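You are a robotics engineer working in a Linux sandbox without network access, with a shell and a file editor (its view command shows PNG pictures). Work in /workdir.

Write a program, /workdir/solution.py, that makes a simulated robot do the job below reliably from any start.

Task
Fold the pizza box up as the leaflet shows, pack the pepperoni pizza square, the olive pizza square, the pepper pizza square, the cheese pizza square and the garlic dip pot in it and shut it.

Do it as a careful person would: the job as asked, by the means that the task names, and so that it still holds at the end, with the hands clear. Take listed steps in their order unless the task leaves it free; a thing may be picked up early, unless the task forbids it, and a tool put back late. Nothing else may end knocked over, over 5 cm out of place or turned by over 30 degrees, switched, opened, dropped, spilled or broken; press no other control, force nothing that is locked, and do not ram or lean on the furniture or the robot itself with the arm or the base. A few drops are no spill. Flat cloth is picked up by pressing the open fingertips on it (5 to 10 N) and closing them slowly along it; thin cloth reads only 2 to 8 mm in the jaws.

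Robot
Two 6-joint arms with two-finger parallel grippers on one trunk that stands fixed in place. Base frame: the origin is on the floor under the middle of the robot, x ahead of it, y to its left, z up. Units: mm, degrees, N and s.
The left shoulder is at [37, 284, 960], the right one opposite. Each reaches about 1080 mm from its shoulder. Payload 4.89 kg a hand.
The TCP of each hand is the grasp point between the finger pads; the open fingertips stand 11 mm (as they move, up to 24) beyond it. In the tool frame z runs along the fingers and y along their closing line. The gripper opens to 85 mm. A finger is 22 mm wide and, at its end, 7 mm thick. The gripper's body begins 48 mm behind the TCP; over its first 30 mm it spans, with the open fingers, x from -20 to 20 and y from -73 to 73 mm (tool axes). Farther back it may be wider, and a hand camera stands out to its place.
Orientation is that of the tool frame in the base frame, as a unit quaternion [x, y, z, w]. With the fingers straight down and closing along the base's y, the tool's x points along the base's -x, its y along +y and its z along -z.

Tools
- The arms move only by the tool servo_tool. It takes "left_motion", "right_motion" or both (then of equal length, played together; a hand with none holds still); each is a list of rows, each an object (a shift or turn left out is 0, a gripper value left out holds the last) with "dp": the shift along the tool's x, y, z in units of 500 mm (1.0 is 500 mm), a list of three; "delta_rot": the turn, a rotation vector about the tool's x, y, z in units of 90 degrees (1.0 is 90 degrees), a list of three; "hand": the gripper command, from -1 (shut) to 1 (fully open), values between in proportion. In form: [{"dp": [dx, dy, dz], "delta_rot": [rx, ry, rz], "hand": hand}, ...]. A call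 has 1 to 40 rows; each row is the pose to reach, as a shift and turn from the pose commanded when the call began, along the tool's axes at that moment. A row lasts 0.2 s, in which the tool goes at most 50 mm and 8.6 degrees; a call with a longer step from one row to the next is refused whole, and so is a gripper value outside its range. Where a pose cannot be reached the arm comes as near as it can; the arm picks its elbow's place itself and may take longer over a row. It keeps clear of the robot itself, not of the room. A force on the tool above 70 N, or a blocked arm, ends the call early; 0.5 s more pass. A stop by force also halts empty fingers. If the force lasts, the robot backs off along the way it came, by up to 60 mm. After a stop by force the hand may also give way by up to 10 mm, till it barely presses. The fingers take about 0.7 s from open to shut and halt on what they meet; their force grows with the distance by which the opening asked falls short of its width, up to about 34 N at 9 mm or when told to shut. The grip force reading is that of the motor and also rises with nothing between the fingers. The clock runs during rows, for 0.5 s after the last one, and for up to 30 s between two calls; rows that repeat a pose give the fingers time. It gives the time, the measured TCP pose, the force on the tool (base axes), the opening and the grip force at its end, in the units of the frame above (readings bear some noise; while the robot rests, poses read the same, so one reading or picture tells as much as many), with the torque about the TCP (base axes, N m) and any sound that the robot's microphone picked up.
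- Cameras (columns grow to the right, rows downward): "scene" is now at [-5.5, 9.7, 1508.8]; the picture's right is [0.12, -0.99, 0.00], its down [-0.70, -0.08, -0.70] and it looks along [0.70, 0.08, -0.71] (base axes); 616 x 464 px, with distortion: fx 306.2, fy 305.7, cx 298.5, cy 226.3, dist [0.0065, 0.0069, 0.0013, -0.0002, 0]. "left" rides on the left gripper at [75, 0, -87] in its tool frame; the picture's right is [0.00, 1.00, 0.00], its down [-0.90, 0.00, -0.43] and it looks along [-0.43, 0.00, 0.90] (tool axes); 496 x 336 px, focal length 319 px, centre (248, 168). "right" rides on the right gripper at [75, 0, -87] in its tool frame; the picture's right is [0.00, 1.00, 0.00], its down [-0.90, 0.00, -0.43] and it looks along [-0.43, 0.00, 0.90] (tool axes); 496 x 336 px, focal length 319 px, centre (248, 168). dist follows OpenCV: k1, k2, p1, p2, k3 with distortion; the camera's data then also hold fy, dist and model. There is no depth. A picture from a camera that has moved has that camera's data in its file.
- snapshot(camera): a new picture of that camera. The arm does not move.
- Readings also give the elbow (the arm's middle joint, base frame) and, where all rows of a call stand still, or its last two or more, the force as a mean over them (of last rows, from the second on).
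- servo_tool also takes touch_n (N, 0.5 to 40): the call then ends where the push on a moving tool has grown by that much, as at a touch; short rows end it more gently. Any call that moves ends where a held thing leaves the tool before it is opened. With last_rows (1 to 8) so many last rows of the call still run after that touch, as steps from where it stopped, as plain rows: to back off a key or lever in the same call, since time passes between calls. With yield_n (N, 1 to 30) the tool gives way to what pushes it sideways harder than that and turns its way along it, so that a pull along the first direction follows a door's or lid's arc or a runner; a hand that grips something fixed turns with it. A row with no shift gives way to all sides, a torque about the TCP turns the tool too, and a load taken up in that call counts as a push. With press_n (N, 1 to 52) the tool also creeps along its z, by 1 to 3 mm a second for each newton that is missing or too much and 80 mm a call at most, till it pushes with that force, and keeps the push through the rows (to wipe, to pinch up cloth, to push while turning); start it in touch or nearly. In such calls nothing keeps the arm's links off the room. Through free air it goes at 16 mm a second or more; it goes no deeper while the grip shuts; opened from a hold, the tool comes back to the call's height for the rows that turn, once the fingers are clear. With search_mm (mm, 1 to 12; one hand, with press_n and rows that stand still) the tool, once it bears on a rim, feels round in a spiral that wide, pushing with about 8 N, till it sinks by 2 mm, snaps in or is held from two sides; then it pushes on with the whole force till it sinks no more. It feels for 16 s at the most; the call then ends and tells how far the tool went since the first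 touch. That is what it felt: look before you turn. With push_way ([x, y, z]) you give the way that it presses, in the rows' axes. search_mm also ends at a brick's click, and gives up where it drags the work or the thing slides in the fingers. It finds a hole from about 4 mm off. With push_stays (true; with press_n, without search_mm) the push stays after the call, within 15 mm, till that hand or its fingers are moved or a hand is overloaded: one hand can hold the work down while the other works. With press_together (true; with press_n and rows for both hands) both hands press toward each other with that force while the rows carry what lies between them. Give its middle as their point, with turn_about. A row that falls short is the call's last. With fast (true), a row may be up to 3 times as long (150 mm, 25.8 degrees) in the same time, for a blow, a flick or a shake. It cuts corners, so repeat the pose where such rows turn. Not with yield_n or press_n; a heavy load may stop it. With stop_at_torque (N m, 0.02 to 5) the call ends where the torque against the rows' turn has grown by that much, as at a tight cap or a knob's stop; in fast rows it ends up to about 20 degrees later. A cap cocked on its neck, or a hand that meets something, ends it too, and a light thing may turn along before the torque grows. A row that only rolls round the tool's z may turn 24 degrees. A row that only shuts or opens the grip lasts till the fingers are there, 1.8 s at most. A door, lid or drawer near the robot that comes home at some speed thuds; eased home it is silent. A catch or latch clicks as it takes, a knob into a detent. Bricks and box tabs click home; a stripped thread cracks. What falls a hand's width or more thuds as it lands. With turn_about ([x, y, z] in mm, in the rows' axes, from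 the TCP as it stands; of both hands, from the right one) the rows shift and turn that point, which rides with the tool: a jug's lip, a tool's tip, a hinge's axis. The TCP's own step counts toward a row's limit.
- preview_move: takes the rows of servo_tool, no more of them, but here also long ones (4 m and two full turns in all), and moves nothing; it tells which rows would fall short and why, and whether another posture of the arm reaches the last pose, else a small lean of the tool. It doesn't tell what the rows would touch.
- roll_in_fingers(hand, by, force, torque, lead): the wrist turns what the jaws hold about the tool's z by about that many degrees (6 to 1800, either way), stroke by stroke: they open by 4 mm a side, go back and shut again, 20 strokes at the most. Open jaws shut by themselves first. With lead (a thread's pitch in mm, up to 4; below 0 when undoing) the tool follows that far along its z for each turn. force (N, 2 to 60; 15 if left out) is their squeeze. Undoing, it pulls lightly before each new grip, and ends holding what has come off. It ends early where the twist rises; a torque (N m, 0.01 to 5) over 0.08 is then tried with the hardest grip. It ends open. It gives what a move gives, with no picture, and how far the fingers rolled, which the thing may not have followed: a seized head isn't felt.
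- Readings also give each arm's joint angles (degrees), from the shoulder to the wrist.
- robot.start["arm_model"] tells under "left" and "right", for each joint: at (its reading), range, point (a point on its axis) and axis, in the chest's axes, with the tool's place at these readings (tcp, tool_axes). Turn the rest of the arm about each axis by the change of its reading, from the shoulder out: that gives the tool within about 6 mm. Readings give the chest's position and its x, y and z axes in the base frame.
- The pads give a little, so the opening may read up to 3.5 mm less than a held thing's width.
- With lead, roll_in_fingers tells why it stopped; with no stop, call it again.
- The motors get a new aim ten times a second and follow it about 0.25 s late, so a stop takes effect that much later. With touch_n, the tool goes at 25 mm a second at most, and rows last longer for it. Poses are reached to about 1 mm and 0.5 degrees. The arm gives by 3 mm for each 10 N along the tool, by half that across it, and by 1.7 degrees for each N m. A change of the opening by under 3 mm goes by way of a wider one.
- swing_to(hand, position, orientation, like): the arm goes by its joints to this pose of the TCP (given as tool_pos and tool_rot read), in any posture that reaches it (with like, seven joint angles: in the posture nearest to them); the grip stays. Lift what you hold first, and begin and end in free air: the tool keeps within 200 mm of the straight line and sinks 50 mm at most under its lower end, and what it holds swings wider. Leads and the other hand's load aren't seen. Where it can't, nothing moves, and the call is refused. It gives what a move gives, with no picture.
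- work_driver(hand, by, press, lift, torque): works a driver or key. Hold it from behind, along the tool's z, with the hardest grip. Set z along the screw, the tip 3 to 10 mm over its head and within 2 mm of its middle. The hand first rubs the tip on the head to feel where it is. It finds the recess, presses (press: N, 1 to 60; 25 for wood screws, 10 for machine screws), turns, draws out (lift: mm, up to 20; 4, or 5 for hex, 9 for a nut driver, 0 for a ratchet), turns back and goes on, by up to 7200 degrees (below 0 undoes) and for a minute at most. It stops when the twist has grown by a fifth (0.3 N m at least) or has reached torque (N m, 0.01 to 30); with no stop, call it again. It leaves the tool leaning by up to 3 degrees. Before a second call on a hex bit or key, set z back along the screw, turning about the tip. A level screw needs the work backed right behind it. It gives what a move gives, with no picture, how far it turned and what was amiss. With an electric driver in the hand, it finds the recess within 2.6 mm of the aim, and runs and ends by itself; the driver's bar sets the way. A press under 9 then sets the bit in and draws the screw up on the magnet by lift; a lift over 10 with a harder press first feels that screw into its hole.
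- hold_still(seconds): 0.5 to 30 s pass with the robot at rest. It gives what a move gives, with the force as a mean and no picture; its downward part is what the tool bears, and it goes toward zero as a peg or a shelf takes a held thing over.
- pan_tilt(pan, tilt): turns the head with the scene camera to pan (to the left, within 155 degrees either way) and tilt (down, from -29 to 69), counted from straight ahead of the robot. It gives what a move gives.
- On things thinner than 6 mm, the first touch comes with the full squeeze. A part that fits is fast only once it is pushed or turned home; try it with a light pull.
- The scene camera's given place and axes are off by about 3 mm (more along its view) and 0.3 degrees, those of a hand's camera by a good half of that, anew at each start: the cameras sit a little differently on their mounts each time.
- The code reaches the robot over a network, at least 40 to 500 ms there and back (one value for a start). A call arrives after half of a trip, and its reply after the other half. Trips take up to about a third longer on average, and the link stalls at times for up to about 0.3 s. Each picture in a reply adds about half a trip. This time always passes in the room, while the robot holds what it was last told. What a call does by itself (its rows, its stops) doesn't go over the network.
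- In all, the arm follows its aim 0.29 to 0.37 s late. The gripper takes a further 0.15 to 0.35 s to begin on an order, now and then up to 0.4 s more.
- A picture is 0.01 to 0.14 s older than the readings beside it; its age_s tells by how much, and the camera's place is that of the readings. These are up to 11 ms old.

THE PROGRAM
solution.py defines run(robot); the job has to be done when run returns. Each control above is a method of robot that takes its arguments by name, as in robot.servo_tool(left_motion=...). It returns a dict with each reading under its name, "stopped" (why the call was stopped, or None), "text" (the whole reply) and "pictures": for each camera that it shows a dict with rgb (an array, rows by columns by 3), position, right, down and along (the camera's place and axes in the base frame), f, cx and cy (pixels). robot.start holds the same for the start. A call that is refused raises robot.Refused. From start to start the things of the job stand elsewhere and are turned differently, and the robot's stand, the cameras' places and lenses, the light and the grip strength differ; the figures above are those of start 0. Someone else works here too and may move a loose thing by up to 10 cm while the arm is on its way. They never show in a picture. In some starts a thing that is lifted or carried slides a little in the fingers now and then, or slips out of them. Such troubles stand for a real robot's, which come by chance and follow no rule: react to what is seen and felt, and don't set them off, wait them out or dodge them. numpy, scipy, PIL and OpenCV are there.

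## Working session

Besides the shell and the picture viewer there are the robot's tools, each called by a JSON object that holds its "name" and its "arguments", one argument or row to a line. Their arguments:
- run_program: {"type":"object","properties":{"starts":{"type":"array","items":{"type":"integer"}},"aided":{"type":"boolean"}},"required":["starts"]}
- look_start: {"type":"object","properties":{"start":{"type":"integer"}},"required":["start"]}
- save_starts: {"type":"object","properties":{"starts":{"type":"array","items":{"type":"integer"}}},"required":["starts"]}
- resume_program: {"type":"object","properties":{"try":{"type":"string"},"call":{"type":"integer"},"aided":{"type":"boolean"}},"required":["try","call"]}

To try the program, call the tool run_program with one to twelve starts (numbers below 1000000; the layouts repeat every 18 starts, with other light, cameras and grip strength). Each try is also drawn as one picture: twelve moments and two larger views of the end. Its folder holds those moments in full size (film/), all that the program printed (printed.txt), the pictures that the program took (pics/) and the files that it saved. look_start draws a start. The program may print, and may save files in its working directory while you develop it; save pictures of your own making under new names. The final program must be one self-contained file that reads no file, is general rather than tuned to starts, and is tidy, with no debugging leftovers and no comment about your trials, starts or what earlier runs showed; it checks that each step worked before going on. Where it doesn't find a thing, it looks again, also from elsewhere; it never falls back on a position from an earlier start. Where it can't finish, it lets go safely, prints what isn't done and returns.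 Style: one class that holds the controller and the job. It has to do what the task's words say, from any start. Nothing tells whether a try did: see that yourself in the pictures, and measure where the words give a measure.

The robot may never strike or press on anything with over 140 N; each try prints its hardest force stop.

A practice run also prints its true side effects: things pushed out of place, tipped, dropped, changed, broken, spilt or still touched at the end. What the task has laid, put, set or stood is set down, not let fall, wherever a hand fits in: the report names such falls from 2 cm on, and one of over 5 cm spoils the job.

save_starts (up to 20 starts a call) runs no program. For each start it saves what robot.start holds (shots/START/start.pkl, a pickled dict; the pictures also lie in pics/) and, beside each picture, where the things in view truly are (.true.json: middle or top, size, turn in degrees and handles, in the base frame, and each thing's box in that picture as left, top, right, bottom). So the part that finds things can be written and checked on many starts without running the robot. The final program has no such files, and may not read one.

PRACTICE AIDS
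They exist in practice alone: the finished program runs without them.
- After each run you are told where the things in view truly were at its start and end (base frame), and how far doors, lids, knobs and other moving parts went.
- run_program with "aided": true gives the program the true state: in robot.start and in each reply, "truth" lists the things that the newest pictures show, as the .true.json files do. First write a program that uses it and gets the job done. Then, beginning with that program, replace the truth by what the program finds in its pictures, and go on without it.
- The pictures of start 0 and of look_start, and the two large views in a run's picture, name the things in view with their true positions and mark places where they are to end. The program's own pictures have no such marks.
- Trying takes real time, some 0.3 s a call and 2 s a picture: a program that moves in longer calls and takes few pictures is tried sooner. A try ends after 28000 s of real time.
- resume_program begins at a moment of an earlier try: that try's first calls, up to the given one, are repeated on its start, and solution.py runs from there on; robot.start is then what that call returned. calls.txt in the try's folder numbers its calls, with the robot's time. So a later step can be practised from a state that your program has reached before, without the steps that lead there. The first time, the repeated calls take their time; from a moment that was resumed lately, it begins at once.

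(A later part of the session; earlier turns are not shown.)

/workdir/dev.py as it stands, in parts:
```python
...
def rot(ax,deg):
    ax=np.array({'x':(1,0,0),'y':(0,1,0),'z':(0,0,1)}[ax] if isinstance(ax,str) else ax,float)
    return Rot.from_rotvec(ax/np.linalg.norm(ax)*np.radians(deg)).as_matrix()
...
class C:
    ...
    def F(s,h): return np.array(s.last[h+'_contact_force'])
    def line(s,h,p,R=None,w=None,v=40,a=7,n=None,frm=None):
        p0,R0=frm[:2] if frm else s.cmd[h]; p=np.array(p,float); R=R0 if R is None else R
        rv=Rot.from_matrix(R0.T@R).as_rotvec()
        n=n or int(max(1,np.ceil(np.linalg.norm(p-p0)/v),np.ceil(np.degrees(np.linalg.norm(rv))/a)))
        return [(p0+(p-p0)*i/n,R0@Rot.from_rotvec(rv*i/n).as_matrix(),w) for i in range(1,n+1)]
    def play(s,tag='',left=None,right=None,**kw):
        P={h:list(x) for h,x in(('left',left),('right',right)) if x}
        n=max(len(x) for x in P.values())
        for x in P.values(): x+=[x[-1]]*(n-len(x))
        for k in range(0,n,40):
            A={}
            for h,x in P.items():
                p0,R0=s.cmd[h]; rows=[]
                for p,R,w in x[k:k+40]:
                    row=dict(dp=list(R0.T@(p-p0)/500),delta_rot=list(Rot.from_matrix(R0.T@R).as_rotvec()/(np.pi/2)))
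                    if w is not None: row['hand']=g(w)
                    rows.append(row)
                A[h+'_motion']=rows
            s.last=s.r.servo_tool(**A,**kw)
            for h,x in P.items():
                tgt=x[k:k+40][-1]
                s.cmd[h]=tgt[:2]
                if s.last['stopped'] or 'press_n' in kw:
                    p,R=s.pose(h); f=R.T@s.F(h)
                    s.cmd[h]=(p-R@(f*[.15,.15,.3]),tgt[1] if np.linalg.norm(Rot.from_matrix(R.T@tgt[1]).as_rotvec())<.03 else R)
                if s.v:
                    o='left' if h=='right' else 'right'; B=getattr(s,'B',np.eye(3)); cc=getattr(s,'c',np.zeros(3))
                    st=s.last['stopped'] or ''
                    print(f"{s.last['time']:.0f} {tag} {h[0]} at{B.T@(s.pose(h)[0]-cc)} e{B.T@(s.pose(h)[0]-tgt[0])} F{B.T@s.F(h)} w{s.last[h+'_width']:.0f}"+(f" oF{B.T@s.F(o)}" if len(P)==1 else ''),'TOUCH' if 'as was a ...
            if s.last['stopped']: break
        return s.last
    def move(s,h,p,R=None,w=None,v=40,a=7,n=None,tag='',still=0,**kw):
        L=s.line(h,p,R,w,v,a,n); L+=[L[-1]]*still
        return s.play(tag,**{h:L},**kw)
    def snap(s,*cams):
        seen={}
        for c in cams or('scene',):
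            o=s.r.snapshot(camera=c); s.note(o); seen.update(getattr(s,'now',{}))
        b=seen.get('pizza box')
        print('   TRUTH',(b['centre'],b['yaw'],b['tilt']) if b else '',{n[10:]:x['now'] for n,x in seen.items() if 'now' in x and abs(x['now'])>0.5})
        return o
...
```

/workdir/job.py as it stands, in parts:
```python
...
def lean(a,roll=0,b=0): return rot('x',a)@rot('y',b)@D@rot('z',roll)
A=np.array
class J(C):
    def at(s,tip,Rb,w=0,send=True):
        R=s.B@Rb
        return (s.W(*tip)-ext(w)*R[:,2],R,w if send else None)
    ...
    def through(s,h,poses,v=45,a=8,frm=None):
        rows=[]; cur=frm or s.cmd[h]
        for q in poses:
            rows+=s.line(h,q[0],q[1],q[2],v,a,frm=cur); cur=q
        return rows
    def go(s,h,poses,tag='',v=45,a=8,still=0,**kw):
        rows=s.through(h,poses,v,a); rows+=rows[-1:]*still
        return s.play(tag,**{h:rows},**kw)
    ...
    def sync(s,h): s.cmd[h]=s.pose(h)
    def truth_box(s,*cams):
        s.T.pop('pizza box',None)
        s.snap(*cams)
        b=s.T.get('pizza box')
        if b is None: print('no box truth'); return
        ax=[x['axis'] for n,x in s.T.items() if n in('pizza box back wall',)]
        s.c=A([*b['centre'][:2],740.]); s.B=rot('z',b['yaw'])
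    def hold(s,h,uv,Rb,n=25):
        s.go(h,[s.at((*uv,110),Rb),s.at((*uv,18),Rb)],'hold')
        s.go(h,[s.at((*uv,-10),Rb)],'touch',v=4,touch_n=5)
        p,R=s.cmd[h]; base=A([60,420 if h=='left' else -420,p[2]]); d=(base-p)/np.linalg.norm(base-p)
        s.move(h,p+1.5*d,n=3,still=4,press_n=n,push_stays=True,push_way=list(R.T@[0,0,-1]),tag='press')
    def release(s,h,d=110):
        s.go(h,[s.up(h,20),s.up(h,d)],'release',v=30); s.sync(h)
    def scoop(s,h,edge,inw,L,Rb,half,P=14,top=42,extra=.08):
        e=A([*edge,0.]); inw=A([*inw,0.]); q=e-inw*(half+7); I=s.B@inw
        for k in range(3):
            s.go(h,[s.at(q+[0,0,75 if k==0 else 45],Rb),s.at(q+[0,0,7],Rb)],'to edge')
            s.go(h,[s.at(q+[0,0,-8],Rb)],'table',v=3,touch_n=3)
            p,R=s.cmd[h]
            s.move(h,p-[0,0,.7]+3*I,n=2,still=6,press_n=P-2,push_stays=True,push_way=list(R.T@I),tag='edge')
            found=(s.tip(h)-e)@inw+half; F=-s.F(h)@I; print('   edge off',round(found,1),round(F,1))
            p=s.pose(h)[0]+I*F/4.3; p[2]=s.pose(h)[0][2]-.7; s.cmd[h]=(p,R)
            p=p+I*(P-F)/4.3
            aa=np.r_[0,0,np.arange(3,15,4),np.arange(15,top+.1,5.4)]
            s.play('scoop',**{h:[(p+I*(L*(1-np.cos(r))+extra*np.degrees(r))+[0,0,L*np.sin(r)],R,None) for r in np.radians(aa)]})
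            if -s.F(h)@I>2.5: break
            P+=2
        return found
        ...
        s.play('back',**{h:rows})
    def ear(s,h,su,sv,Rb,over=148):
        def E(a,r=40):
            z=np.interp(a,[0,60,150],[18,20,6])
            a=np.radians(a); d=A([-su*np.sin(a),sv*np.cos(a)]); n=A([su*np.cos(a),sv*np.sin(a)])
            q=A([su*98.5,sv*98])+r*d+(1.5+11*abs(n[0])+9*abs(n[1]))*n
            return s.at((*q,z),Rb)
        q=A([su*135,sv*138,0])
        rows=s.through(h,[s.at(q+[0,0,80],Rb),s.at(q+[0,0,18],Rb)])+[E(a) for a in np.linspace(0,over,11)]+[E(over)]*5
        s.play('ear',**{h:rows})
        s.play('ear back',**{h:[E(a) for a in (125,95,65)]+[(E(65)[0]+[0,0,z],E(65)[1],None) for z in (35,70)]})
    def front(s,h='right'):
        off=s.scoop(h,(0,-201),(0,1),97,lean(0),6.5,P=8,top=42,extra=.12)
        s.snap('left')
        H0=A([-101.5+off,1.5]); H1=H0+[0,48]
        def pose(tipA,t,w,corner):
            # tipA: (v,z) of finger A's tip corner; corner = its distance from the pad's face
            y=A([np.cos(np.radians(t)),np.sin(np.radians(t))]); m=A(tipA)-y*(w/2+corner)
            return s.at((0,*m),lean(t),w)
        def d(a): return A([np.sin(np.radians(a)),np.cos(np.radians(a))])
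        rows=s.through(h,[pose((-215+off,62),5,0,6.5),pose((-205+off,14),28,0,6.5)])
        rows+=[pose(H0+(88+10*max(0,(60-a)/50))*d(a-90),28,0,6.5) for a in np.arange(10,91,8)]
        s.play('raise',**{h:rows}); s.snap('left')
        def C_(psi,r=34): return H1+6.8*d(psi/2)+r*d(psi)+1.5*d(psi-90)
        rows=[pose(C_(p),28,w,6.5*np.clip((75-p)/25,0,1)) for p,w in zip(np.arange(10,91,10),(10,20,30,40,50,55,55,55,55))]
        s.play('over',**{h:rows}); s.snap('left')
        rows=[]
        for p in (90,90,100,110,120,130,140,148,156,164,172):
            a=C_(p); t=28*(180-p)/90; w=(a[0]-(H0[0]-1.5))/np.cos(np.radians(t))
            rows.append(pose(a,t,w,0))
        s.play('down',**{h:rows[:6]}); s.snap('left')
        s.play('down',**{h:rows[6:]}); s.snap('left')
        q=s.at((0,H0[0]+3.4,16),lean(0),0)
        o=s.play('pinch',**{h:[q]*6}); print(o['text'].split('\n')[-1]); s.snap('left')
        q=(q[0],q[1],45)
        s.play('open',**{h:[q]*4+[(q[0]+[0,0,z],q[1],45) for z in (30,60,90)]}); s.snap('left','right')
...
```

```bash
cd /workdir
python - <<'E'
s=open('dev.py').read()
s=s.replace("""                if s.v:
                    o='left'""","""                elif np.linalg.norm(s.F(h))<2 and not kw:
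                    e=s.pose(h)[0]-tgt[0]; s.cmd[h]=(tgt[0]+e*(1 if np.linalg.norm(e)>3 else .5),tgt[1])
                if s.v:
                    o='left'""")
open('dev.py','w').write(s)
s=open('job.py').read()
old=s[s.index("    def scoop("):s.index("    def ear(")]
new='''    def scoop(s,h,edge,inw,L,Rb,P=18,top=45):
        e=A([*edge,0.]); inw=A([*inw,0.]); q=e-inw*13.5; I=s.B@inw; Z=A([0,0,1.])
        for k in range(3):
            s.go(h,[s.at(q+[0,0,75 if k==0 else 45],Rb),s.at(q+[0,0,7],Rb)],'to edge')
            s.go(h,[s.at(q+[0,0,-8],Rb)],'table',v=3,touch_n=3)
            p,R=s.cmd[h]
            s.move(h,p-[0,0,1.2]+4*I,n=2,still=5,press_n=12,push_stays=True,push_way=list(R.T@I),tag='edge')
            found=(s.tip(h)-e)@inw+6.5; print('   edge off',round(found,1))
            for a0,a1,way,f in ((0,18,0,P-4),(18,top,(top+18)/2-5,P)):
                p=s.cmd[h][0]; arc=lambda a:L*(Z*np.sin(np.radians(a))-I*np.cos(np.radians(a)))
                W=I*np.cos(np.radians(way))-Z*np.sin(np.radians(way))
                s.play('scoop',**{h:[(p+arc(a)-arc(a0),R,None) for a in np.linspace(a0,a1,int((a1-a0)/4)+1)[1:]]},press_n=f,push_stays=True,push_way=list(R.T@W))
            t=s.tip(h)-e; r=np.hypot(L+found-(t@inw+6.5),t[2]); print('   radius',round(r,1))
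            if s.dbg: s.snap('left')
            s.play('off',**{h:[(s.cmd[h][0]-I*d+Z*z,R,None) for d,z in((8,2),(22,0),(36,-6))]}); s.sync(h)
            if abs(r-L)<6: break
            P+=3
        return found
    def pusher(s,E,ang,t,back=14):
        d=lambda a:A([-np.cos(np.radians(a)),np.sin(np.radians(a))])
        y=d(180-t); up=d(90-t); c=E-back*d(max(ang,90-t))
        n=d(ang-90); step=12*y+6*up; pad=6.5*y
        tip=c-step+n*max(0,(step-pad)@n) if ang>90-t else c-step
        tip[1]=max(tip[1],1+6.5*abs(y[1]))
        return tip
    def fold(s,h,edge,inw,L,Rb,over,wait=3,P=18):
        off=s.scoop(h,edge,inw,L,Rb,P)
        e=A([*edge,0.]); inw=A([*inw,0.]); H=e+inw*(L+off-.5)+[0,0,1.5]; Z=A([0,0,1.])
        d=lambda a:A([-np.cos(np.radians(a)),np.sin(np.radians(a))])
        def T(a):
            x,z=s.pusher(L*d(a)+1.5*d(a-90),a,0,11)
            return s.at(H+inw*x+Z*z,Rb)
        R=s.cmd[h][1]; low=s.at(H-inw*(L+18)+Z*1,Rb)
        rows=[low,low]+[T(a) for a in np.r_[np.arange(20,60,8),np.linspace(60,over,int((over-60)/11)+2)]]
        s.play('fold',**{h:rows+rows[-1:]*int(wait*5)})
        if s.dbg: s.snap(h)
        rows=[T(a) for a in np.linspace(over,over*.5,5)[1:]]
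        rows.append((rows[-1][0]-s.B@inw*8+[0,0,25],R,None)); rows.append((rows[-1][0]+[0,0,30],R,None))
        s.play('back',**{h:rows})
'''
s=s.replace(old,new)
old=s[s.index("        off=s.scoop(h,(0,-201)"):s.index("        def C_(psi")]
new='''        off=s.scoop(h,(0,-201),(0,1),48,lean(0),top=62)
        s.snap('left')
        H0=A([-101.5+off-1,1.5]); H1=H0+[0,48]
        def pose(tipA,t,w,corner):
            y=A([np.cos(np.radians(t)),np.sin(np.radians(t))]); m=A(tipA)-y*(w/2+corner)
            return s.at((0,*m),lean(t),w)
        def d(a): return A([np.sin(np.radians(a)),np.cos(np.radians(a))])
        def chain(al,psi,t):
            E=H0+48*d(al-90)+6.8*d(al+psi/2-90)+44.7*d(al+psi-90)+1.5*d(al+psi-180)
            return s.at((0,*s.pusher(E,al+psi,t,12)),lean(t))
        rows=s.through(h,[s.at((0,-220+off,30),lean(10)),s.at((0,-217+off,4),lean(15))])
        rows+=[chain(al,np.interp(al,[0,20,90],[20,32,42]),min(28,15+al/2)) for al in np.arange(0,91,7.5)]
        s.play('raise',**{h:rows}); s.snap('left')
'''
s=s.replace(old,new)
s=s.replace("for p,w in zip(np.arange(10,91,10),(10,20,30,40,50,55,55,55,55))]","for p,w in zip(np.arange(48,91,7),(10,20,30,40,50,55,55))]")
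s=s.replace("z=np.interp(a,[0,60,150],[18,20,6])","z=np.interp(a,[0,60,150],[16,14,7])")
open('job.py','w').write(s)
E
cat > solution.py <<'E'
import sys; sys.path.insert(0,'/workdir')
from job import *
def run(robot):
    c=J(robot); c.c=A([742,178,740.]); c.B=rot('z',5); c.dbg=True
    c.cmd['right']=(c.cmd['right'][0]-[0,0,8],c.cmd['right'][1])
    c.fold('left',(144.5,15),(-1,0),48,lean(0,90),134)
    c.truth_box('left'); c.v=False
    c.ear('left',1,1,lean(0)); c.ear('left',-1,1,lean(0))
    c.go('left',[c.at((0,150,160),lean(0))]); c.truth_box('left')
    c.release('right',80); c.go('right',[c.at((0,-160,110),lean(12,0,-12))])
    c.hold('left',(0,45),lean(-20,90))
    c.ear('right',1,-1,lean(12,0,-12)); c.ear('right',-1,-1,lean(0))
    c.go('right',[c.at((0,-215,90),lean(0))])
    c.truth_box('left','right'); c.v=True
    c.front()
E
```

```text
(no output)
```

{"name": "resume_program", "arguments": {
  "try": "014_start7",
  "call": 10,
  "aided": true
}}

```text
start 7: the program crashed; ended at 138 s after 46 calls; force stops 0; side effects: pizza box is still touched; pizza box front is still touched; pizza box inner is still touched; picture: runs/017_start7/film.png
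truly, at the start (base frame, mm): pizza box middle [740.0, 178.0, 741.0], turned 5.0 degrees; pepperoni pizza square middle [740.0, -124.0, 754.0], turned -89.0 degrees; pizza box inside top [739.0, 180.0, 743.0], turned 5.0 degrees; olive pizza square middle [738.0, -212.0, 754.0], turned -94.0 degrees; pepper pizza square middle [840.0, -127.0, 754.0], turned -96.0 degrees; cheese pizza square middle [837.0, -215.0, 754.0], turned -90.0 degrees; garlic dip pot middle [936.0, -174.0, 754.0], turned -92.0 degrees; pizza box left side middle [619.0, 168.0, 741.0], turned to 0.0 degrees (shut 90.0, open 0.0); pizza box left back ear middle [609.0, 293.0, 741.0], turned to 0.0 degrees (shut 90.0, open 0.0); pizza box left front ear middle [630.0, 41.0, 741.0], turned to -0.0 degrees (shut 90.0, open 0.0); pizza box back wall middle [729.0, 303.0, 741.0], turned to -0.0 degrees (shut 90.0, open 0.0); pizza box front wall middle [750.0, 53.0, 741.0], turned to -0.0 degrees (shut 90.0, open 0.0); pizza box wall top middle [752.0, 25.0, 741.0], turned to 0.0 degrees (shut 90.0, open 0.0); pizza box left lid wing middle [608.0, 417.0, 741.0], turned to 0.0 degrees (shut 90.0, open 0.0); pizza box inner wall middle [755.0, -1.0, 741.0], turned to 0.0 degrees (shut 90.0, open 0.0); pizza box lid middle [719.0, 423.0, 741.0], turned to 0.0 degrees (shut 90.0, open 0.0)
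truly, at the end (base frame, mm): pizza box middle [740.0, 181.0, 741.0], turned 5.0 degrees; pepperoni pizza square middle [740.0, -124.0, 754.0], turned -89.0 degrees; pizza box inside top [740.0, 183.0, 743.0], turned 5.0 degrees; pepper pizza square middle [840.0, -127.0, 754.0], turned -96.0 degrees; garlic dip pot middle [936.0, -174.0, 754.0], turned -92.0 degrees; pizza box wall top middle [750.0, 81.0, 793.0], turned to 19.3 degrees (shut 90.0, open 0.0); pizza box inner wall middle [748.0, 96.0, 777.0], turned to 124.3 degrees (shut 90.0, open 0.0); pizza box front wall middle [750.0, 80.0, 766.0], turned to 90.0 degrees (shut 90.0, open 0.0); pizza box back wall middle [729.0, 306.0, 741.0], turned to 0.2 degrees (shut 90.0, open 0.0); pizza box left back ear middle [659.0, 277.0, 767.0], turned to 79.1 degrees (shut 90.0, open 0.0); pizza box left side middle [642.0, 172.0, 766.0], turned to 85.5 degrees (shut 90.0, open 0.0); pizza box right front ear middle [863.0, 64.0, 760.0], turned to -1.5 degrees (shut 90.0, open 0.0); pizza box right side middle [851.0, 191.0, 761.0], turned to 53.0 degrees (shut 90.0, open 0.0); pizza box lid middle [718.0, 426.0, 742.0], turned to -0.2 degrees (shut 90.0, open 0.0); pizza box right lid wing middle [828.0, 439.0, 742.0], turned to 0.0 degrees (shut 90.0, open 0.0); pizza box left lid wing middle [607.0, 419.0, 742.0], turned to 0.0 degrees (shut 90.0, open 0.0)
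truly, parts that move: pizza box left side turns from 90 (shut) to 0 (open) degrees: 0 at the start, 0 to 85.5 on the way, 85.5 at the end; pizza box left back ear turns from 90 (shut) to 0 (open) degrees: 0 at the start, 0 to 146.8 on the way, 79.1 at the end; pizza box left front ear turns from 90 (shut) to 0 (open) degrees: -0 at the start, -0 to 146.3 on the way, 89.6 at the end; pizza box back wall turns from 90 (shut) to 0 (open) degrees: -0 at the start, -0 to 0.2 on the way, 0.2 at the end; pizza box front wall turns from 90 (shut) to 0 (open) degrees: -0 at the start, -0.2 to 92.2 on the way, 90 at the end; pizza box wall top turns from 90 (shut) to 0 (open) degrees: 0 at the start, 0 to 19.5 on the way, 19.3 at the end; pizza box left lid wing turns from 90 (shut) to 0 (open) degrees: 0 at the start, 0 to 0 on the way, 0 at the end; pizza box inner wall turns from 90 (shut) to 0 (open) degrees: 0 at the start, 0 to 124.3 on the way, 124.3 at the end
.1, 'left front ear': 79.5, 'left side': 73.4, 'right side': 53.0, 'right front ear': -1.4}
123 off r at[   0.5 -205.6   52.1] e[-2.   4.1 -6.4] F[ 0.4  0.4 -0.3] w0 oF[-1.9  5.5 25.2] 
   TRUTH ([740.0, 181.0, 741.0], 5.0, 0) {'inner wall': 30.7, 'wall top': 0.8, 'left back ear': 79.1, 'left side': 73.4, 'right side': 53.0, 'left front ear': 79.5, 'right front ear': -1.4}
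128 raise r at[  1.  -98.5  96.9] e[1. 2. 3.] F[ 0.9 -1.9  2.4] w0 oF[-1.9  4.3 25.3] 
   TRUTH ([740.0, 181.0, 741.0], 5.0, 0) {'inner wall': 67.5, 'wall top': 11.9, 'front wall': 66.4, 'left back ear': 79.1, 'left front ear': 81.0, 'left side': 72.9, 'right side': 53.0, 'right front ear': -1.5}
131 over r at[  1.3 -92.7  68.7] e[1.3 4.  8.3] F[ 0.8  3.4 13.4] w58 oF[ 0.2  4.3 24.9] 
   TRUTH ([740.0, 181.0, 741.0], 5.0, 0) {'wall top': 8.5, 'inner wall': 71.6, 'front wall': 88.8, 'left front ear': 96.7, 'left back ear': 79.1, 'left side': 75.0, 'right side': 53.0, 'right front ear': -1.5}
134 down r at[  1.4 -86.   66.8] e[ 1.4  6.2 18. ] F[-7.8  6.1 26.2] w40 oF[ 0.6  3.4 24.3] 
   TRUTH ([740.0, 181.0, 741.0], 5.0, 0) {'wall top': 8.2, 'inner wall': 89.5, 'front wall': 92.1, 'left front ear': 101.9, 'left back ear': 79.1, 'left side': 80.8, 'right side': 53.0, 'right front ear': -1.5}
137 down r at[  2.2 -90.9  51.5] e[ 2.2  6.2 11.1] F[ 0.5 -1.6 -0.7] w27 oF[-1.   4.5 26.1] stopped in row 4 (right hand): the held thing left the tool; the commanded pose is now the measured one
   TRUTH ([740.0, 181.0, 741.0], 5.0, 0) {'wall top': 19.2, 'inner wall': 121.4, 'front wall': 89.8, 'left front ear': 89.6, 'left back ear': 79.1, 'left side': 85.0, 'right front ear': -1.5, 'right side': 53.0}
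Traceback (most recent call last):
  File "solution.py", line 15, in run
    c.front()
    ~~~~~~~^^
  File "/workdir/job.py", line 109, in front
    o=s.play('pinch',**{h:[q]*6}); print(o['text'].split('\n')[-1]); s.snap('left')
  File "/workdir/dev.py", line 42, in play
    s.last=s.r.servo_tool(**A,**kw)
           ~~~~~~~~~~~~~~^^^^^^^^^^
Refused: row 1 steps farther than a row can; nothing moved
```

```bash
cd /workdir && head -32 runs/017_start7/printed.txt | cut -c1-200; ls runs/017_start7/pics | grep png | tr '\n' ' '; cat > sheet.py <<'E'
import sys,glob,cv2,numpy as np
run=sys.argv[1]; sel=sys.argv[2:] 
fs=sorted(glob.glob(f'runs/{run}*/pics/*.png'))
if sel: fs=[f for f in fs if any(f.split('/')[-1].startswith(s) for s in sel)]
ims=[]
for f in fs:
    im=cv2.imread(f); im=cv2.resize(im,(496,336)); cv2.putText(im,f.split('/')[-1][:-4],(4,14),0,.5,(0,255,255),1); ims.append(im)
n=3 if len(ims)>4 else 2
while len(ims)%n: ims.append(np.zeros_like(ims[0]))
cv2.imwrite('v/a.png',np.vstack([np.hstack(ims[i:i+n]) for i in range(0,len(ims),n)]))
E
python sheet.py 017
```

```text
34 to edge l at[158.2  13.1  30.8] e[ 0.2 -1.9 -0.2] F[ 0.3  0.9 -1.1] w0 oF[ 4.   0.2 24.7] 
36 table l at[159.3  14.5  23.9] e[ 1.3 -0.5  7.9] F[-1.7  0.5  1.1] w0 oF[ 4.   0.2 24.7] TOUCH
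39 edge l at[150.   15.3  23.9] e[-5.5  0.9  1.5] F[10.5  2.   1.5] w0 oF[ 1.6 -0.4 26.1] 
   edge off 0.7
41 scoop l at[146.   15.9  36.9] e[-0.   0.9 -1.4] F[ 9.2  0.8 -2.1] w0 oF[-1.7 -1.1 25. ] 
43 scoop l at[130.2  16.4  59.1] e[-2.7  0.6  2.4] F[12.   2.4  5.7] w0 oF[-5.2 -1.7 25.1] 
   radius 45.2
   TRUTH ([739.0, 178.0, 741.0], 5.0, 0) {'right side': 47.9, 'left side': 75.2}
46 off l at[160.3  15.2  47.3] e[-4.1 -0.9 -4.1] F[ 0.   0.3 -0.6] w0 oF[-5.  -1.8 26.9] 
53 fold l at[84.8 14.7 51.4] e[ 1.  -0.3  4.1] F[ 2.  -1.2  3.3] w0 oF[-3.6 -1.4 25.3] 
   TRUTH ([739.0, 178.0, 741.0], 5.0, 0) {'right side': 123.7, 'left side': 75.2}
56 back l at[135.2  14.2 105.3] e[-1.2 -0.8 -1.8] F[-0.1 -0.3 -0.3] w0 oF[-4.7 -2.1 24. ] 
   TRUTH ([739.0, 178.0, 741.0], 5.0, 0) {'right side': 70.2, 'left side': 75.2}
   TRUTH ([740.0, 178.0, 741.0], 5.0, 0) {'left side': 73.4, 'right side': 55.8, 'left back ear': 79.1, 'right back ear': 76.9}
   TRUTH ([740.0, 178.0, 741.0], 5.0, 0) {'left back ear': 79.1, 'right back ear': 76.8, 'left side': 73.4, 'right side': 53.0, 'left front ear': 79.5, 'right front ear': -1.4}
111 to edge r at[   1.5 -215.8   34.1] e[ 1.5 -1.3  3.1] F[ 0.2 -0.2  0.4] w0 oF[-4.2 -0.3 25.3] 
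113 table r at[   1.8 -214.6   23.9] e[ 1.8 -0.1  7.9] F[0.9 0.6 1.9] w0 oF[-3.8 -1.4 26.2] TOUCH
115 edge r at[   2.2 -206.6   23.9] e[0.5 4.1 1.8] F[ -2.2 -12.7   5.3] w0 oF[-2.2  0.1 25.6] 
   edge off 0.6
117 scoop r at[   2.4 -203.6   37.2] e[-0.2 -1.2  0. ] F[ -1.7 -11.1   2. ] w0 oF[-1.5  1.8 24.5] 
120 scoop r at[   2.5 -174.9   67.6] e[-0.2  3.9  3.4] F[-0.3 -7.7 10.5] w0 oF[-0.6  5.5 24. ] 
   radius 46.5
   TRUTH ([740.0, 181.0, 741.0], 5.0, 0) {'inner wall': 60.8, 'wall top': 9.1, 'left back ear': 79.1, 'left front ear': 79.5, 'left side': 73.4, 'right side': 53.0, 'right front ear': -1.4}
123 off r at[   0.5 -205.6   52.1] e[-2.   4.1 -6.4] F[ 0.4  0.4 -0.3] w0 oF[-1.9  5.5 25.2] 
   TRUTH ([740.0, 181.0, 741.0], 5.0, 0) {'inner wall': 30.7, 'wall top': 0.8, 'left back ear': 79.1, 'left side': 73.4, 'right side': 53.0, 'left front ear': 79.5, 'right front ear': -1.4}
128 raise r at[  1.  -98.5  96.9] e[1. 2. 3.] F[ 0.9 -1.9  2.4] w0 oF[-1.9  4.3 25.3] 
   TRUTH ([740.0, 181.0, 741.0], 5.0, 0) {'inner wall': 67.5, 'wall top': 11.9, 'front wall': 66.4, 'left back ear': 79.1, 'left front ear': 81.0, 'left side': 72.9, 'right side': 53.0, 'right front e
131 over r at[  1.3 -92.7  68.7] e[1.3 4.  8.3] F[ 0.8  3.4 13.4] w58 oF[ 0.2  4.3 24.9] 
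   TRUTH ([740.0, 181.0, 741.0], 5.0, 0) {'wall top': 8.5, 'inner wall': 71.6, 'front wall': 88.8, 'left front ear': 96.7, 'left back ear': 79.1, 'left side': 75.0, 'right side': 53.0, 'right front ea
134 down r at[  1.4 -86.   66.8] e[ 1.4  6.2 18. ] F[-7.8  6.1 26.2] w40 oF[ 0.6  3.4 24.3] 
   TRUTH ([740.0, 181.0, 741.0], 5.0, 0) {'wall top': 8.2, 'inner wall': 89.5, 'front wall': 92.1, 'left front ear': 101.9, 'left back ear': 79.1, 'left side': 80.8, 'right side': 53.0, 'right front e
137 down r at[  2.2 -90.9  51.5] e[ 2.2  6.2 11.1] F[ 0.5 -1.6 -0.7] w27 oF[-1.   4.5 26.1] stopped in row 4 (right hand): the held thing left the tool; the commanded pose is now the measured one
024_left.png 029_left.png 031_left.png 039_left.png 054_left.png 055_right.png 063_left.png 065_left.png 068_left.png 070_left.png 072_left.png 075_left.png 
```

View /workdir/v/a.png

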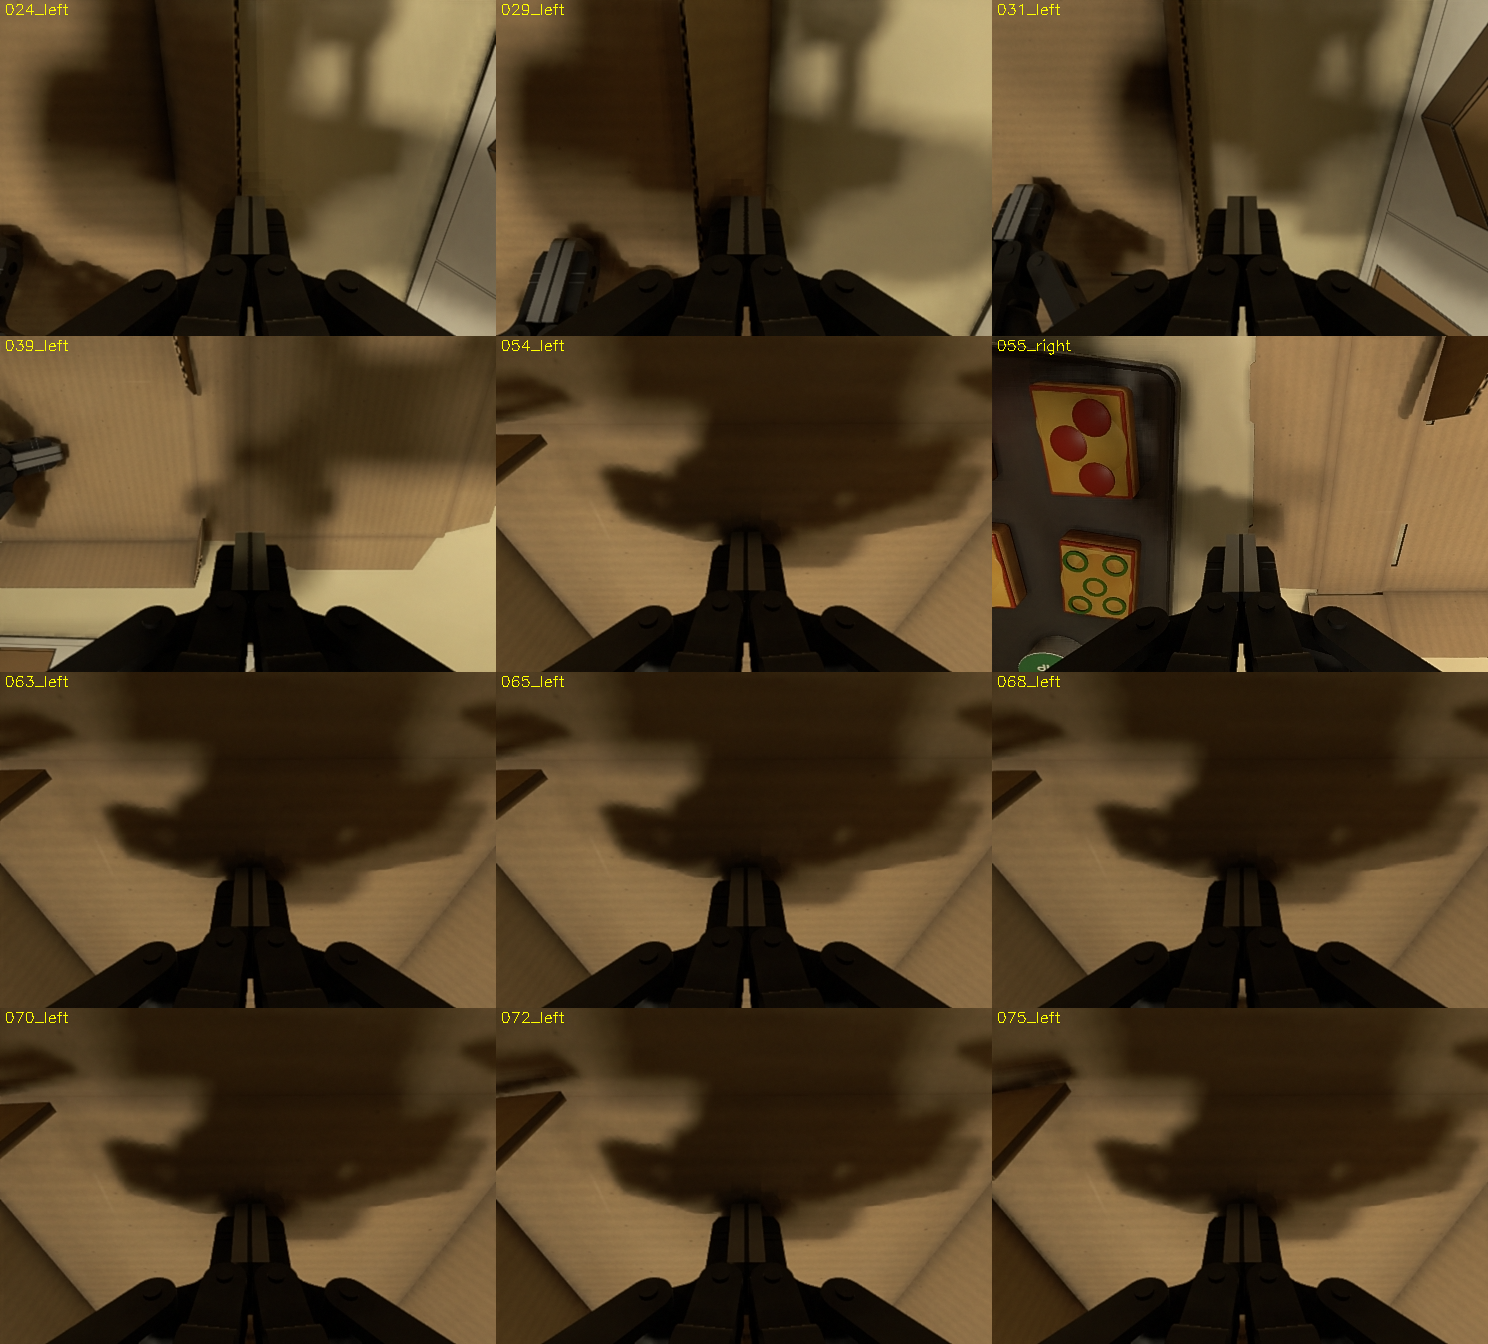

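```bash
cd /workdir
python - <<'E'
s=open('dev.py').read()
s=s.replace("""            if s.last['stopped']: break
""","""            if s.last['stopped'] and 'held thing left' in s.last['stopped']:
                import re
                i=k+int(re.search(r'row (\\d+)',s.last['stopped']).group(1)); rest={}
                for h,x in P.items():
                    s.cmd[h]=s.pose(h); q=x[min(i,n-1)]; rest[h]=s.line(h,*q)+x[i+1:]
                return s.play(tag+'+',**rest,**kw)
            if s.last['stopped']: break
""")
s=s.replace("""        P={h:list(x) for h,x in(('left',left),('right',right)) if x}
""","""        P={h:list(x) for h,x in(('left',left),('right',right)) if x}
        for h,x in P.items(): P[h]=s.line(h,*x[0],v=48,a=8.4)+x[1:]
""")
open('dev.py','w').write(s)
s=open('job.py').read()
s=s.replace("""        s.play('fold',**{h:rows+rows[-1:]*int(wait*5)})
""","""        s.play('fold',**{h:rows})
        p,R,w=T(over); e=s.pose(h)[0]-p; s.cmd[h]=(p,R)
        s.play('set',**{h:[(p-e*1.1,R,None)]*int(wait*5)})
""")
old=s[s.index("    def ear("):s.index("    def front(")]
new='''    def ear(s,h,su,sv,Rb,shut=14):
        E=lambda ua,vc,w,z=12:s.at((su*(ua+w/2),sv*vc,z),Rb,w)
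        rows=s.through(h,[E(138,138,12,80),E(138,138,12)])
        rows+=s.through(h,[E(100,140,42),E(78,132,42),E(70,112,42),E(66,92,42),E(62,78,42),E(71,74,42)],v=18,frm=rows[-1])
        rows+=[E(99-shut,74,shut)]*8
        s.play('ear',**{h:rows})
        if s.dbg: s.snap(h)
        rows=[E(69,74,46)]*3
        rows+=s.through(h,[E(62,85,46),E(66,122,46,16),E(66,122,46,80)],v=25,frm=rows[-1])
        s.play('ear back',**{h:rows})
'''
s=s.replace(old,new)
s=s.replace("for p,w in zip(np.arange(48,91,7),(10,20,30,40,50,55,55))]","for p,w in zip(np.arange(48,91,7),(10,20,30,40,50,55,55))]")
open('job.py','w').write(s)
E
cat > solution.py <<'E'
import sys; sys.path.insert(0,'/workdir')
from job import *
def run(robot):
    c=J(robot); c.c=A([741.3,178,740.]); c.B=rot('z',5); c.dbg=True
    c.cmd['right']=(c.cmd['right'][0]-[0,0,8],c.cmd['right'][1]); c.v=False
    c.fold('left',(-144.5,15),(1,0),48,lean(0,90),150)
    c.fold('left',(144.5,15),(-1,0),48,lean(0,90),150)
    c.truth_box('left'); c.v=True
    c.ear('left',1,1,lean(0,90)); c.ear('left',-1,1,lean(0,90)); c.v=False
    c.go('left',[c.at((0,150,160),lean(0,90))]); c.truth_box('left','scene')
    c.release('right',80); c.go('right',[c.at((0,-160,110),lean(25,-90))])
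    c.hold('left',(0,45),lean(-20,90)); c.v=True
    c.ear('right',1,-1,lean(25,-90)); c.ear('right',-1,-1,lean(0,-90))
    c.go('right',[c.at((0,-215,90),lean(0))])
    c.truth_box('left','right')
    c.front()
E
```

```text
(no output)
```

{"name": "resume_program", "arguments": {
  "try": "013_start7",
  "call": 3,
  "aided": true
}}

```text
start 7: the program ran to its end; ended at 210 s after 95 calls; force stops 0; side effects: pizza box is still touched; picture: runs/018_start7/film.png
truly, at the start (base frame, mm): pizza box middle [740.0, 178.0, 741.0], turned 5.0 degrees; pepperoni pizza square middle [740.0, -124.0, 754.0], turned -89.0 degrees; pizza box inside top [739.0, 180.0, 743.0], turned 5.0 degrees; olive pizza square middle [738.0, -212.0, 754.0], turned -94.0 degrees; pepper pizza square middle [840.0, -127.0, 754.0], turned -96.0 degrees; cheese pizza square middle [837.0, -215.0, 754.0], turned -90.0 degrees; garlic dip pot middle [936.0, -174.0, 754.0], turned -92.0 degrees; pizza box left side middle [619.0, 168.0, 741.0], turned to 0.0 degrees (shut 90.0, open 0.0); pizza box left back ear middle [609.0, 293.0, 741.0], turned to 0.0 degrees (shut 90.0, open 0.0); pizza box left front ear middle [630.0, 41.0, 741.0], turned to -0.0 degrees (shut 90.0, open 0.0); pizza box back wall middle [729.0, 303.0, 741.0], turned to -0.0 degrees (shut 90.0, open 0.0); pizza box front wall middle [750.0, 53.0, 741.0], turned to -0.0 degrees (shut 90.0, open 0.0); pizza box wall top middle [752.0, 25.0, 741.0], turned to 0.0 degrees (shut 90.0, open 0.0); pizza box left lid wing middle [608.0, 417.0, 741.0], turned to 0.0 degrees (shut 90.0, open 0.0); pizza box inner wall middle [755.0, -1.0, 741.0], turned to 0.0 degrees (shut 90.0, open 0.0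); pizza box lid middle [719.0, 423.0, 741.0], turned to 0.0 degrees (shut 90.0, open 0.0)
truly, at the end (base frame, mm): pizza box middle [745.0, 182.0, 741.0], turned 4.0 degrees; pepperoni pizza square middle [740.0, -124.0, 754.0], turned -89.0 degrees; pizza box inside top [744.0, 184.0, 743.0], turned 4.0 degrees; pepper pizza square middle [840.0, -127.0, 754.0], turned -96.0 degrees; garlic dip pot middle [936.0, -174.0, 754.0], turned -92.0 degrees; pizza box back wall middle [736.0, 307.0, 741.0], turned to 0.1 degrees (shut 90.0, open 0.0); pizza box inner wall middle [754.0, 40.0, 798.0], turned to 59.3 degrees (shut 90.0, open 0.0); pizza box right back ear middle [812.0, 284.0, 770.0], turned to 92.2 degrees (shut 90.0, open 0.0); pizza box wall top middle [754.0, 39.0, 773.0], turned to 1.4 degrees (shut 90.0, open 0.0); pizza box right side middle [845.0, 189.0, 765.0], turned to 80.4 degrees (shut 90.0, open 0.0); pizza box front wall middle [753.0, 61.0, 756.0], turned to 36.9 degrees (shut 90.0, open 0.0); pizza box right front ear middle [823.0, 90.0, 770.0], turned to 93.1 degrees (shut 90.0, open 0.0); pizza box left side middle [624.0, 174.0, 742.0], turned to 1.4 degrees (shut 90.0, open 0.0); pizza box left back ear middle [616.0, 299.0, 742.0], turned to 0.0 degrees (shut 90.0, open 0.0); pizza box left front ear middle [633.0, 47.0, 742.0], turned to 0.0 degrees (shut 90.0, open 0.0); pizza box lid middle [728.0, 428.0, 742.0], turned to -0.1 degrees (shut 90.0, open 0.0)
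truly, parts that move: pizza box left side turns from 90 (shut) to 0 (open) degrees: 0 at the start, 0 to 13.5 on the way, 1.4 at the end; pizza box left back ear turns from 90 (shut) to 0 (open) degrees: 0 at the start, 0 to 0 on the way, 0 at the end; pizza box left front ear turns from 90 (shut) to 0 (open) degrees: -0 at the start, -0 to -0 on the way, 0 at the end; pizza box back wall turns from 90 (shut) to 0 (open) degrees: -0 at the start, -0 to 0.2 on the way, 0.1 at the end; pizza box front wall turns from 90 (shut) to 0 (open) degrees: -0 at the start, -0.2 to 71.2 on the way, 36.9 at the end; pizza box wall top turns from 90 (shut) to 0 (open) degrees: 0 at the start, 0 to 12 on the way, 1.4 at the end; pizza box left lid wing turns from 90 (shut) to 0 (open) degrees: 0 at the start, 0 to 0 on the way, 0 at the end; pizza box inner wall turns from 90 (shut) to 0 (open) degrees: 0 at the start, 0 to 98.3 on the way, 59.3 at the end
  23.9] e[-0.2 -0.3  7.9] F[1.1 0.3 1.9] w0 oF[-2.6 -2.  25.3] TOUCH
179 edge r at[  -0.3 -206.9   23.9] e[0.  4.  1.8] F[ -0.6 -10.5   5.6] w0 oF[-3.1 -0.2 25.2] 
   edge off 0.3
181 scoop r at[  -0.4 -203.5   37.2] e[-0.2 -0.5  0.1] F[  0.4 -12.1   0.7] w0 oF[-3.   1.9 24.9] 
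184 scoop r at[   0.4 -174.8   67.6] e[0.9 3.8 3. ] F[ 0.9 -7.3  9.7] w0 oF[-0.8  4.9 24.5] 
   radius 46.4
   TRUTH ([744.0, 182.0, 741.0], 4.0, 0) {'inner wall': 61.6, 'wall top': 8.7, 'right back ear': 92.3, 'right side': 80.2, 'right front ear': 93.1, 'left side': 1.4}
187 off r at[  -1.2 -204.2   54.2] e[-1.5  5.5 -4.5] F[ 0.1 -0.9 -0.1] w0 oF[-2.3  6.1 25.6] 
   TRUTH ([744.0, 182.0, 741.0], 4.0, 0) {'inner wall': 31.0, 'wall top': 0.8, 'right back ear': 92.3, 'right side': 80.2, 'right front ear': 93.1, 'left side': 1.4}
192 raise r at[  1.4 -99.4  95.5] e[1.4 1.4 1.6] F[ 1.1 -2.   2.9] w0 oF[-1.   4.2 24.3] 
   TRUTH ([744.0, 182.0, 741.0], 4.0, 0) {'inner wall': 69.1, 'wall top': 12.0, 'front wall': 65.5, 'right back ear': 92.3, 'right front ear': 93.1, 'right side': 80.2, 'left side': 1.4}
195 over r at[  1.2 -96.8  60.4] e[1.2 0.1 0. ] F[ 0.5 -3.3  2.4] w61 oF[-1.9  5.2 25. ] 
   TRUTH ([744.0, 182.0, 741.0], 4.0, 0) {'inner wall': 58.0, 'wall top': 6.8, 'front wall': 71.2, 'right front ear': 93.1, 'right back ear': 92.3, 'right side': 80.2, 'left side': 1.4}
198 down r at[  1.1 -91.8  51. ] e[1.1 0.6 2.2] F[ 0.8 -1.4  4.1] w45 oF[-2.1  3.7 26.8] 
   TRUTH ([745.0, 182.0, 741.0], 4.0, 0) {'inner wall': 78.9, 'wall top': 9.4, 'front wall': 63.0, 'right front ear': 93.1, 'right back ear': 92.3, 'right side': 80.2, 'left side': 1.4}
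201 down r at[  1.2 -97.2  41.1] e[1.2 0.2 0.7] F[-2.  -2.2  4.3] w44 oF[-0.2  4.1 25.1] 
   TRUTH ([745.0, 182.0, 741.0], 4.0, 0) {'inner wall': 97.1, 'front wall': 57.0, 'wall top': 10.0, 'right front ear': 93.1, 'right back ear': 92.3, 'right side': 80.2, 'left side': 1.4}
204 pinch r at[  1.3 -97.8  40.8] e[1.3 0.9 0.8] F[-0.6 -1.1  4.1] w39 oF[-1.4  4.7 24.6] 
head pan, tilt: [1.2, 43.8]
   TRUTH ([745.0, 182.0, 741.0], 4.0, 0) {'inner wall': 98.3, 'front wall': 54.7, 'wall top': 9.0, 'right front ear': 93.1, 'right back ear': 92.2, 'right side': 80.2, 'left side': 1.4}
209 open r at[  3.1 -98.5 130.1] e[3.1 0.3 0.1] F[ 0.3  0.5 -0.7] w46 oF[-1.7  4.8 24.7] 
   TRUTH ([745.0, 182.0, 741.0], 4.0, 0) {'inner wall': 59.3, 'right back ear': 92.2, 'wall top': 1.4, 'right side': 80.4, 'front wall': 36.9, 'right front ear': 93.1, 'left side': 1.4}
```

```bash
cd /workdir && d=$(ls -d runs/* | tail -1); head -c 6500 $d/printed.txt | sed "s/'//g" | cut -c1-210
```

```text
   edge off 0.8
   radius 27.7
   TRUTH ([744.0, 178.0, 741.0], 4.0, 0) {}
   edge off 4.2
   radius 26.7
   TRUTH ([746.0, 178.0, 741.0], 4.0, 0) {}
   edge off 6.3
   radius 26.9
   TRUTH ([749.0, 178.0, 741.0], 3.0, 0) {left side: 1.2, front wall: 0.6}
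   TRUTH ([749.0, 178.0, 741.0], 3.0, 0) {left side: 1.2, front wall: 0.6}
   edge off 7.9
   radius 28.3
   TRUTH ([748.0, 178.0, 741.0], 3.0, 0) {front wall: 0.6, left side: 1.2}
   edge off 8.6
   radius 31.7
   TRUTH ([748.0, 178.0, 741.0], 3.0, 0) {front wall: 0.6, left side: 1.2}
   edge off -3.6
   radius 45.4
   TRUTH ([743.0, 178.0, 741.0], 4.0, 0) {right side: 57.5, left side: 1.3}
   TRUTH ([743.0, 178.0, 741.0], 4.0, 0) {right side: 140.5, right back ear: -12.4, left side: 1.3, right front ear: -12.5}
   TRUTH ([743.0, 178.0, 741.0], 4.0, 0) {right side: 80.9, left side: 1.3}
120 ear l at[92.8 71.2 35.7] e[ 0.8 -2.8 -0.5] F[0.7 0.4 0.6] w15 oF[-4.7 -1.7 25.1] 
   TRUTH ([744.0, 178.0, 741.0], 4.0, 0) {right back ear: 164.5, right side: 88.1, left side: 1.3}
124 ear back l at[ 89.1 124.7 102.6] e[0.1 2.7 1.2] F[-0.7 -0.3  0.6] w46 oF[-3.5 -2.1 24.6] 
130 ear l at[-90.8  73.1  34.7] e[ 1.2 -0.9 -1.5] F[ 0.   0.4 -0.3] w15 oF[-3.8 -1.5 24.6] 
   TRUTH ([744.0, 178.0, 741.0], 4.0, 0) {left side: 1.3, right side: 80.2, right back ear: 92.3}
134 ear back l at[-89.  122.6 103.5] e[0.  0.6 2.1] F[-0.2  0.4  0.1] w46 oF[-3.4 -2.4 24.4] 
   TRUTH ([744.0, 178.0, 741.0], 4.0, 0) {right side: 80.2, left side: 1.3, right back ear: 92.3}
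155 ear r at[ 92.7 -84.2  33.9] e[ 0.7  0.1 -0. ] F[-0.2 -0.2 -0.5] w14 oF[-3.6 -2.1 24.1] 
   TRUTH ([744.0, 179.0, 741.0], 4.0, 0) {right front ear: 163.4, right back ear: 92.3, right side: 86.5, left side: 1.3}
158 ear back r at[  89.3 -132.4   99.8] e[ 0.3 -1.3  0.4] F[ 0.3  0.5 -1.4] w46 oF[-2.5 -3.6 22.3] 
165 ear r at[-92.6 -73.9  34.9] e[-0.6  0.1 -1.3] F[-1.   0.2  0.2] w14 oF[-3.3 -4.6 26.3] 
   TRUTH ([744.0, 179.0, 741.0], 4.0, 0) {right back ear: 92.3, left side: 1.3, right side: 80.2, right front ear: 93.1}
168 ear back r at[ -88.4 -120.7  101.5] e[0.6 1.3 0.1] F[ 0.2  0.1 -0.2] w46 oF[-3.2 -3.2 25.4] 
172  r at[   1.4 -216.2  114.9] e[ 1.4 -1.2  0.9] F[-1.1 -0.3  0.1] w0 oF[-3.4 -2.4 25.6] 
   TRUTH ([744.0, 179.0, 741.0], 4.0, 0) {right back ear: 92.3, right side: 80.2, left side: 1.3, right front ear: 93.1}
175 to edge r at[   1.1 -213.    31.3] e[1.1 1.5 0.3] F[-0.5 -0.8  0.1] w0 oF[-3.9 -2.7 25.7] 
177 table r at[  -0.2 -214.8   23.9] e[-0.2 -0.3  7.9] F[1.1 0.3 1.9] w0 oF[-2.6 -2.  25.3] TOUCH
179 edge r at[  -0.3 -206.9   23.9] e[0.  4.  1.8] F[ -0.6 -10.5   5.6] w0 oF[-3.1 -0.2 25.2] 
   edge off 0.3
181 scoop r at[  -0.4 -203.5   37.2] e[-0.2 -0.5  0.1] F[  0.4 -12.1   0.7] w0 oF[-3.   1.9 24.9] 
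184 scoop r at[   0.4 -174.8   67.6] e[0.9 3.8 3. ] F[ 0.9 -7.3  9.7] w0 oF[-0.8  4.9 24.5] 
   radius 46.4
   TRUTH ([744.0, 182.0, 741.0], 4.0, 0) {inner wall: 61.6, wall top: 8.7, right back ear: 92.3, right side: 80.2, right front ear: 93.1, left side: 1.4}
187 off r at[  -1.2 -204.2   54.2] e[-1.5  5.5 -4.5] F[ 0.1 -0.9 -0.1] w0 oF[-2.3  6.1 25.6] 
   TRUTH ([744.0, 182.0, 741.0], 4.0, 0) {inner wall: 31.0, wall top: 0.8, right back ear: 92.3, right side: 80.2, right front ear: 93.1, left side: 1.4}
192 raise r at[  1.4 -99.4  95.5] e[1.4 1.4 1.6] F[ 1.1 -2.   2.9] w0 oF[-1.   4.2 24.3] 
   TRUTH ([744.0, 182.0, 741.0], 4.0, 0) {inner wall: 69.1, wall top: 12.0, front wall: 65.5, right back ear: 92.3, right front ear: 93.1, right side: 80.2, left side: 1.4}
195 over r at[  1.2 -96.8  60.4] e[1.2 0.1 0. ] F[ 0.5 -3.3  2.4] w61 oF[-1.9  5.2 25. ] 
   TRUTH ([744.0, 182.0, 741.0], 4.0, 0) {inner wall: 58.0, wall top: 6.8, front wall: 71.2, right front ear: 93.1, right back ear: 92.3, right side: 80.2, left side: 1.4}
198 down r at[  1.1 -91.8  51. ] e[1.1 0.6 2.2] F[ 0.8 -1.4  4.1] w45 oF[-2.1  3.7 26.8] 
   TRUTH ([745.0, 182.0, 741.0], 4.0, 0) {inner wall: 78.9, wall top: 9.4, front wall: 63.0, right front ear: 93.1, right back ear: 92.3, right side: 80.2, left side: 1.4}
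201 down r at[  1.2 -97.2  41.1] e[1.2 0.2 0.7] F[-2.  -2.2  4.3] w44 oF[-0.2  4.1 25.1] 
   TRUTH ([745.0, 182.0, 741.0], 4.0, 0) {inner wall: 97.1, front wall: 57.0, wall top: 10.0, right front ear: 93.1, right back ear: 92.3, right side: 80.2, left side: 1.4}
204 pinch r at[  1.3 -97.8  40.8] e[1.3 0.9 0.8] F[-0.6 -1.1  4.1] w39 oF[-1.4  4.7 24.6] 
head pan, tilt: [1.2, 43.8]
   TRUTH ([745.0, 182.0, 741.0], 4.0, 0) {inner wall: 98.3, front wall: 54.7, wall top: 9.0, right front ear: 93.1, right back ear: 92.2, right side: 80.2, left side: 1.4}
209 open r at[  3.1 -98.5 130.1] e[3.1 0.3 0.1] F[ 0.3  0.5 -0.7] w46 oF[-1.7  4.8 24.7] 
   TRUTH ([745.0, 182.0, 741.0], 4.0, 0) {inner wall: 59.3, right back ear: 92.2, wall top: 1.4, right side: 80.4, front wall: 36.9, right front ear: 93.1, left side: 1.4}
```

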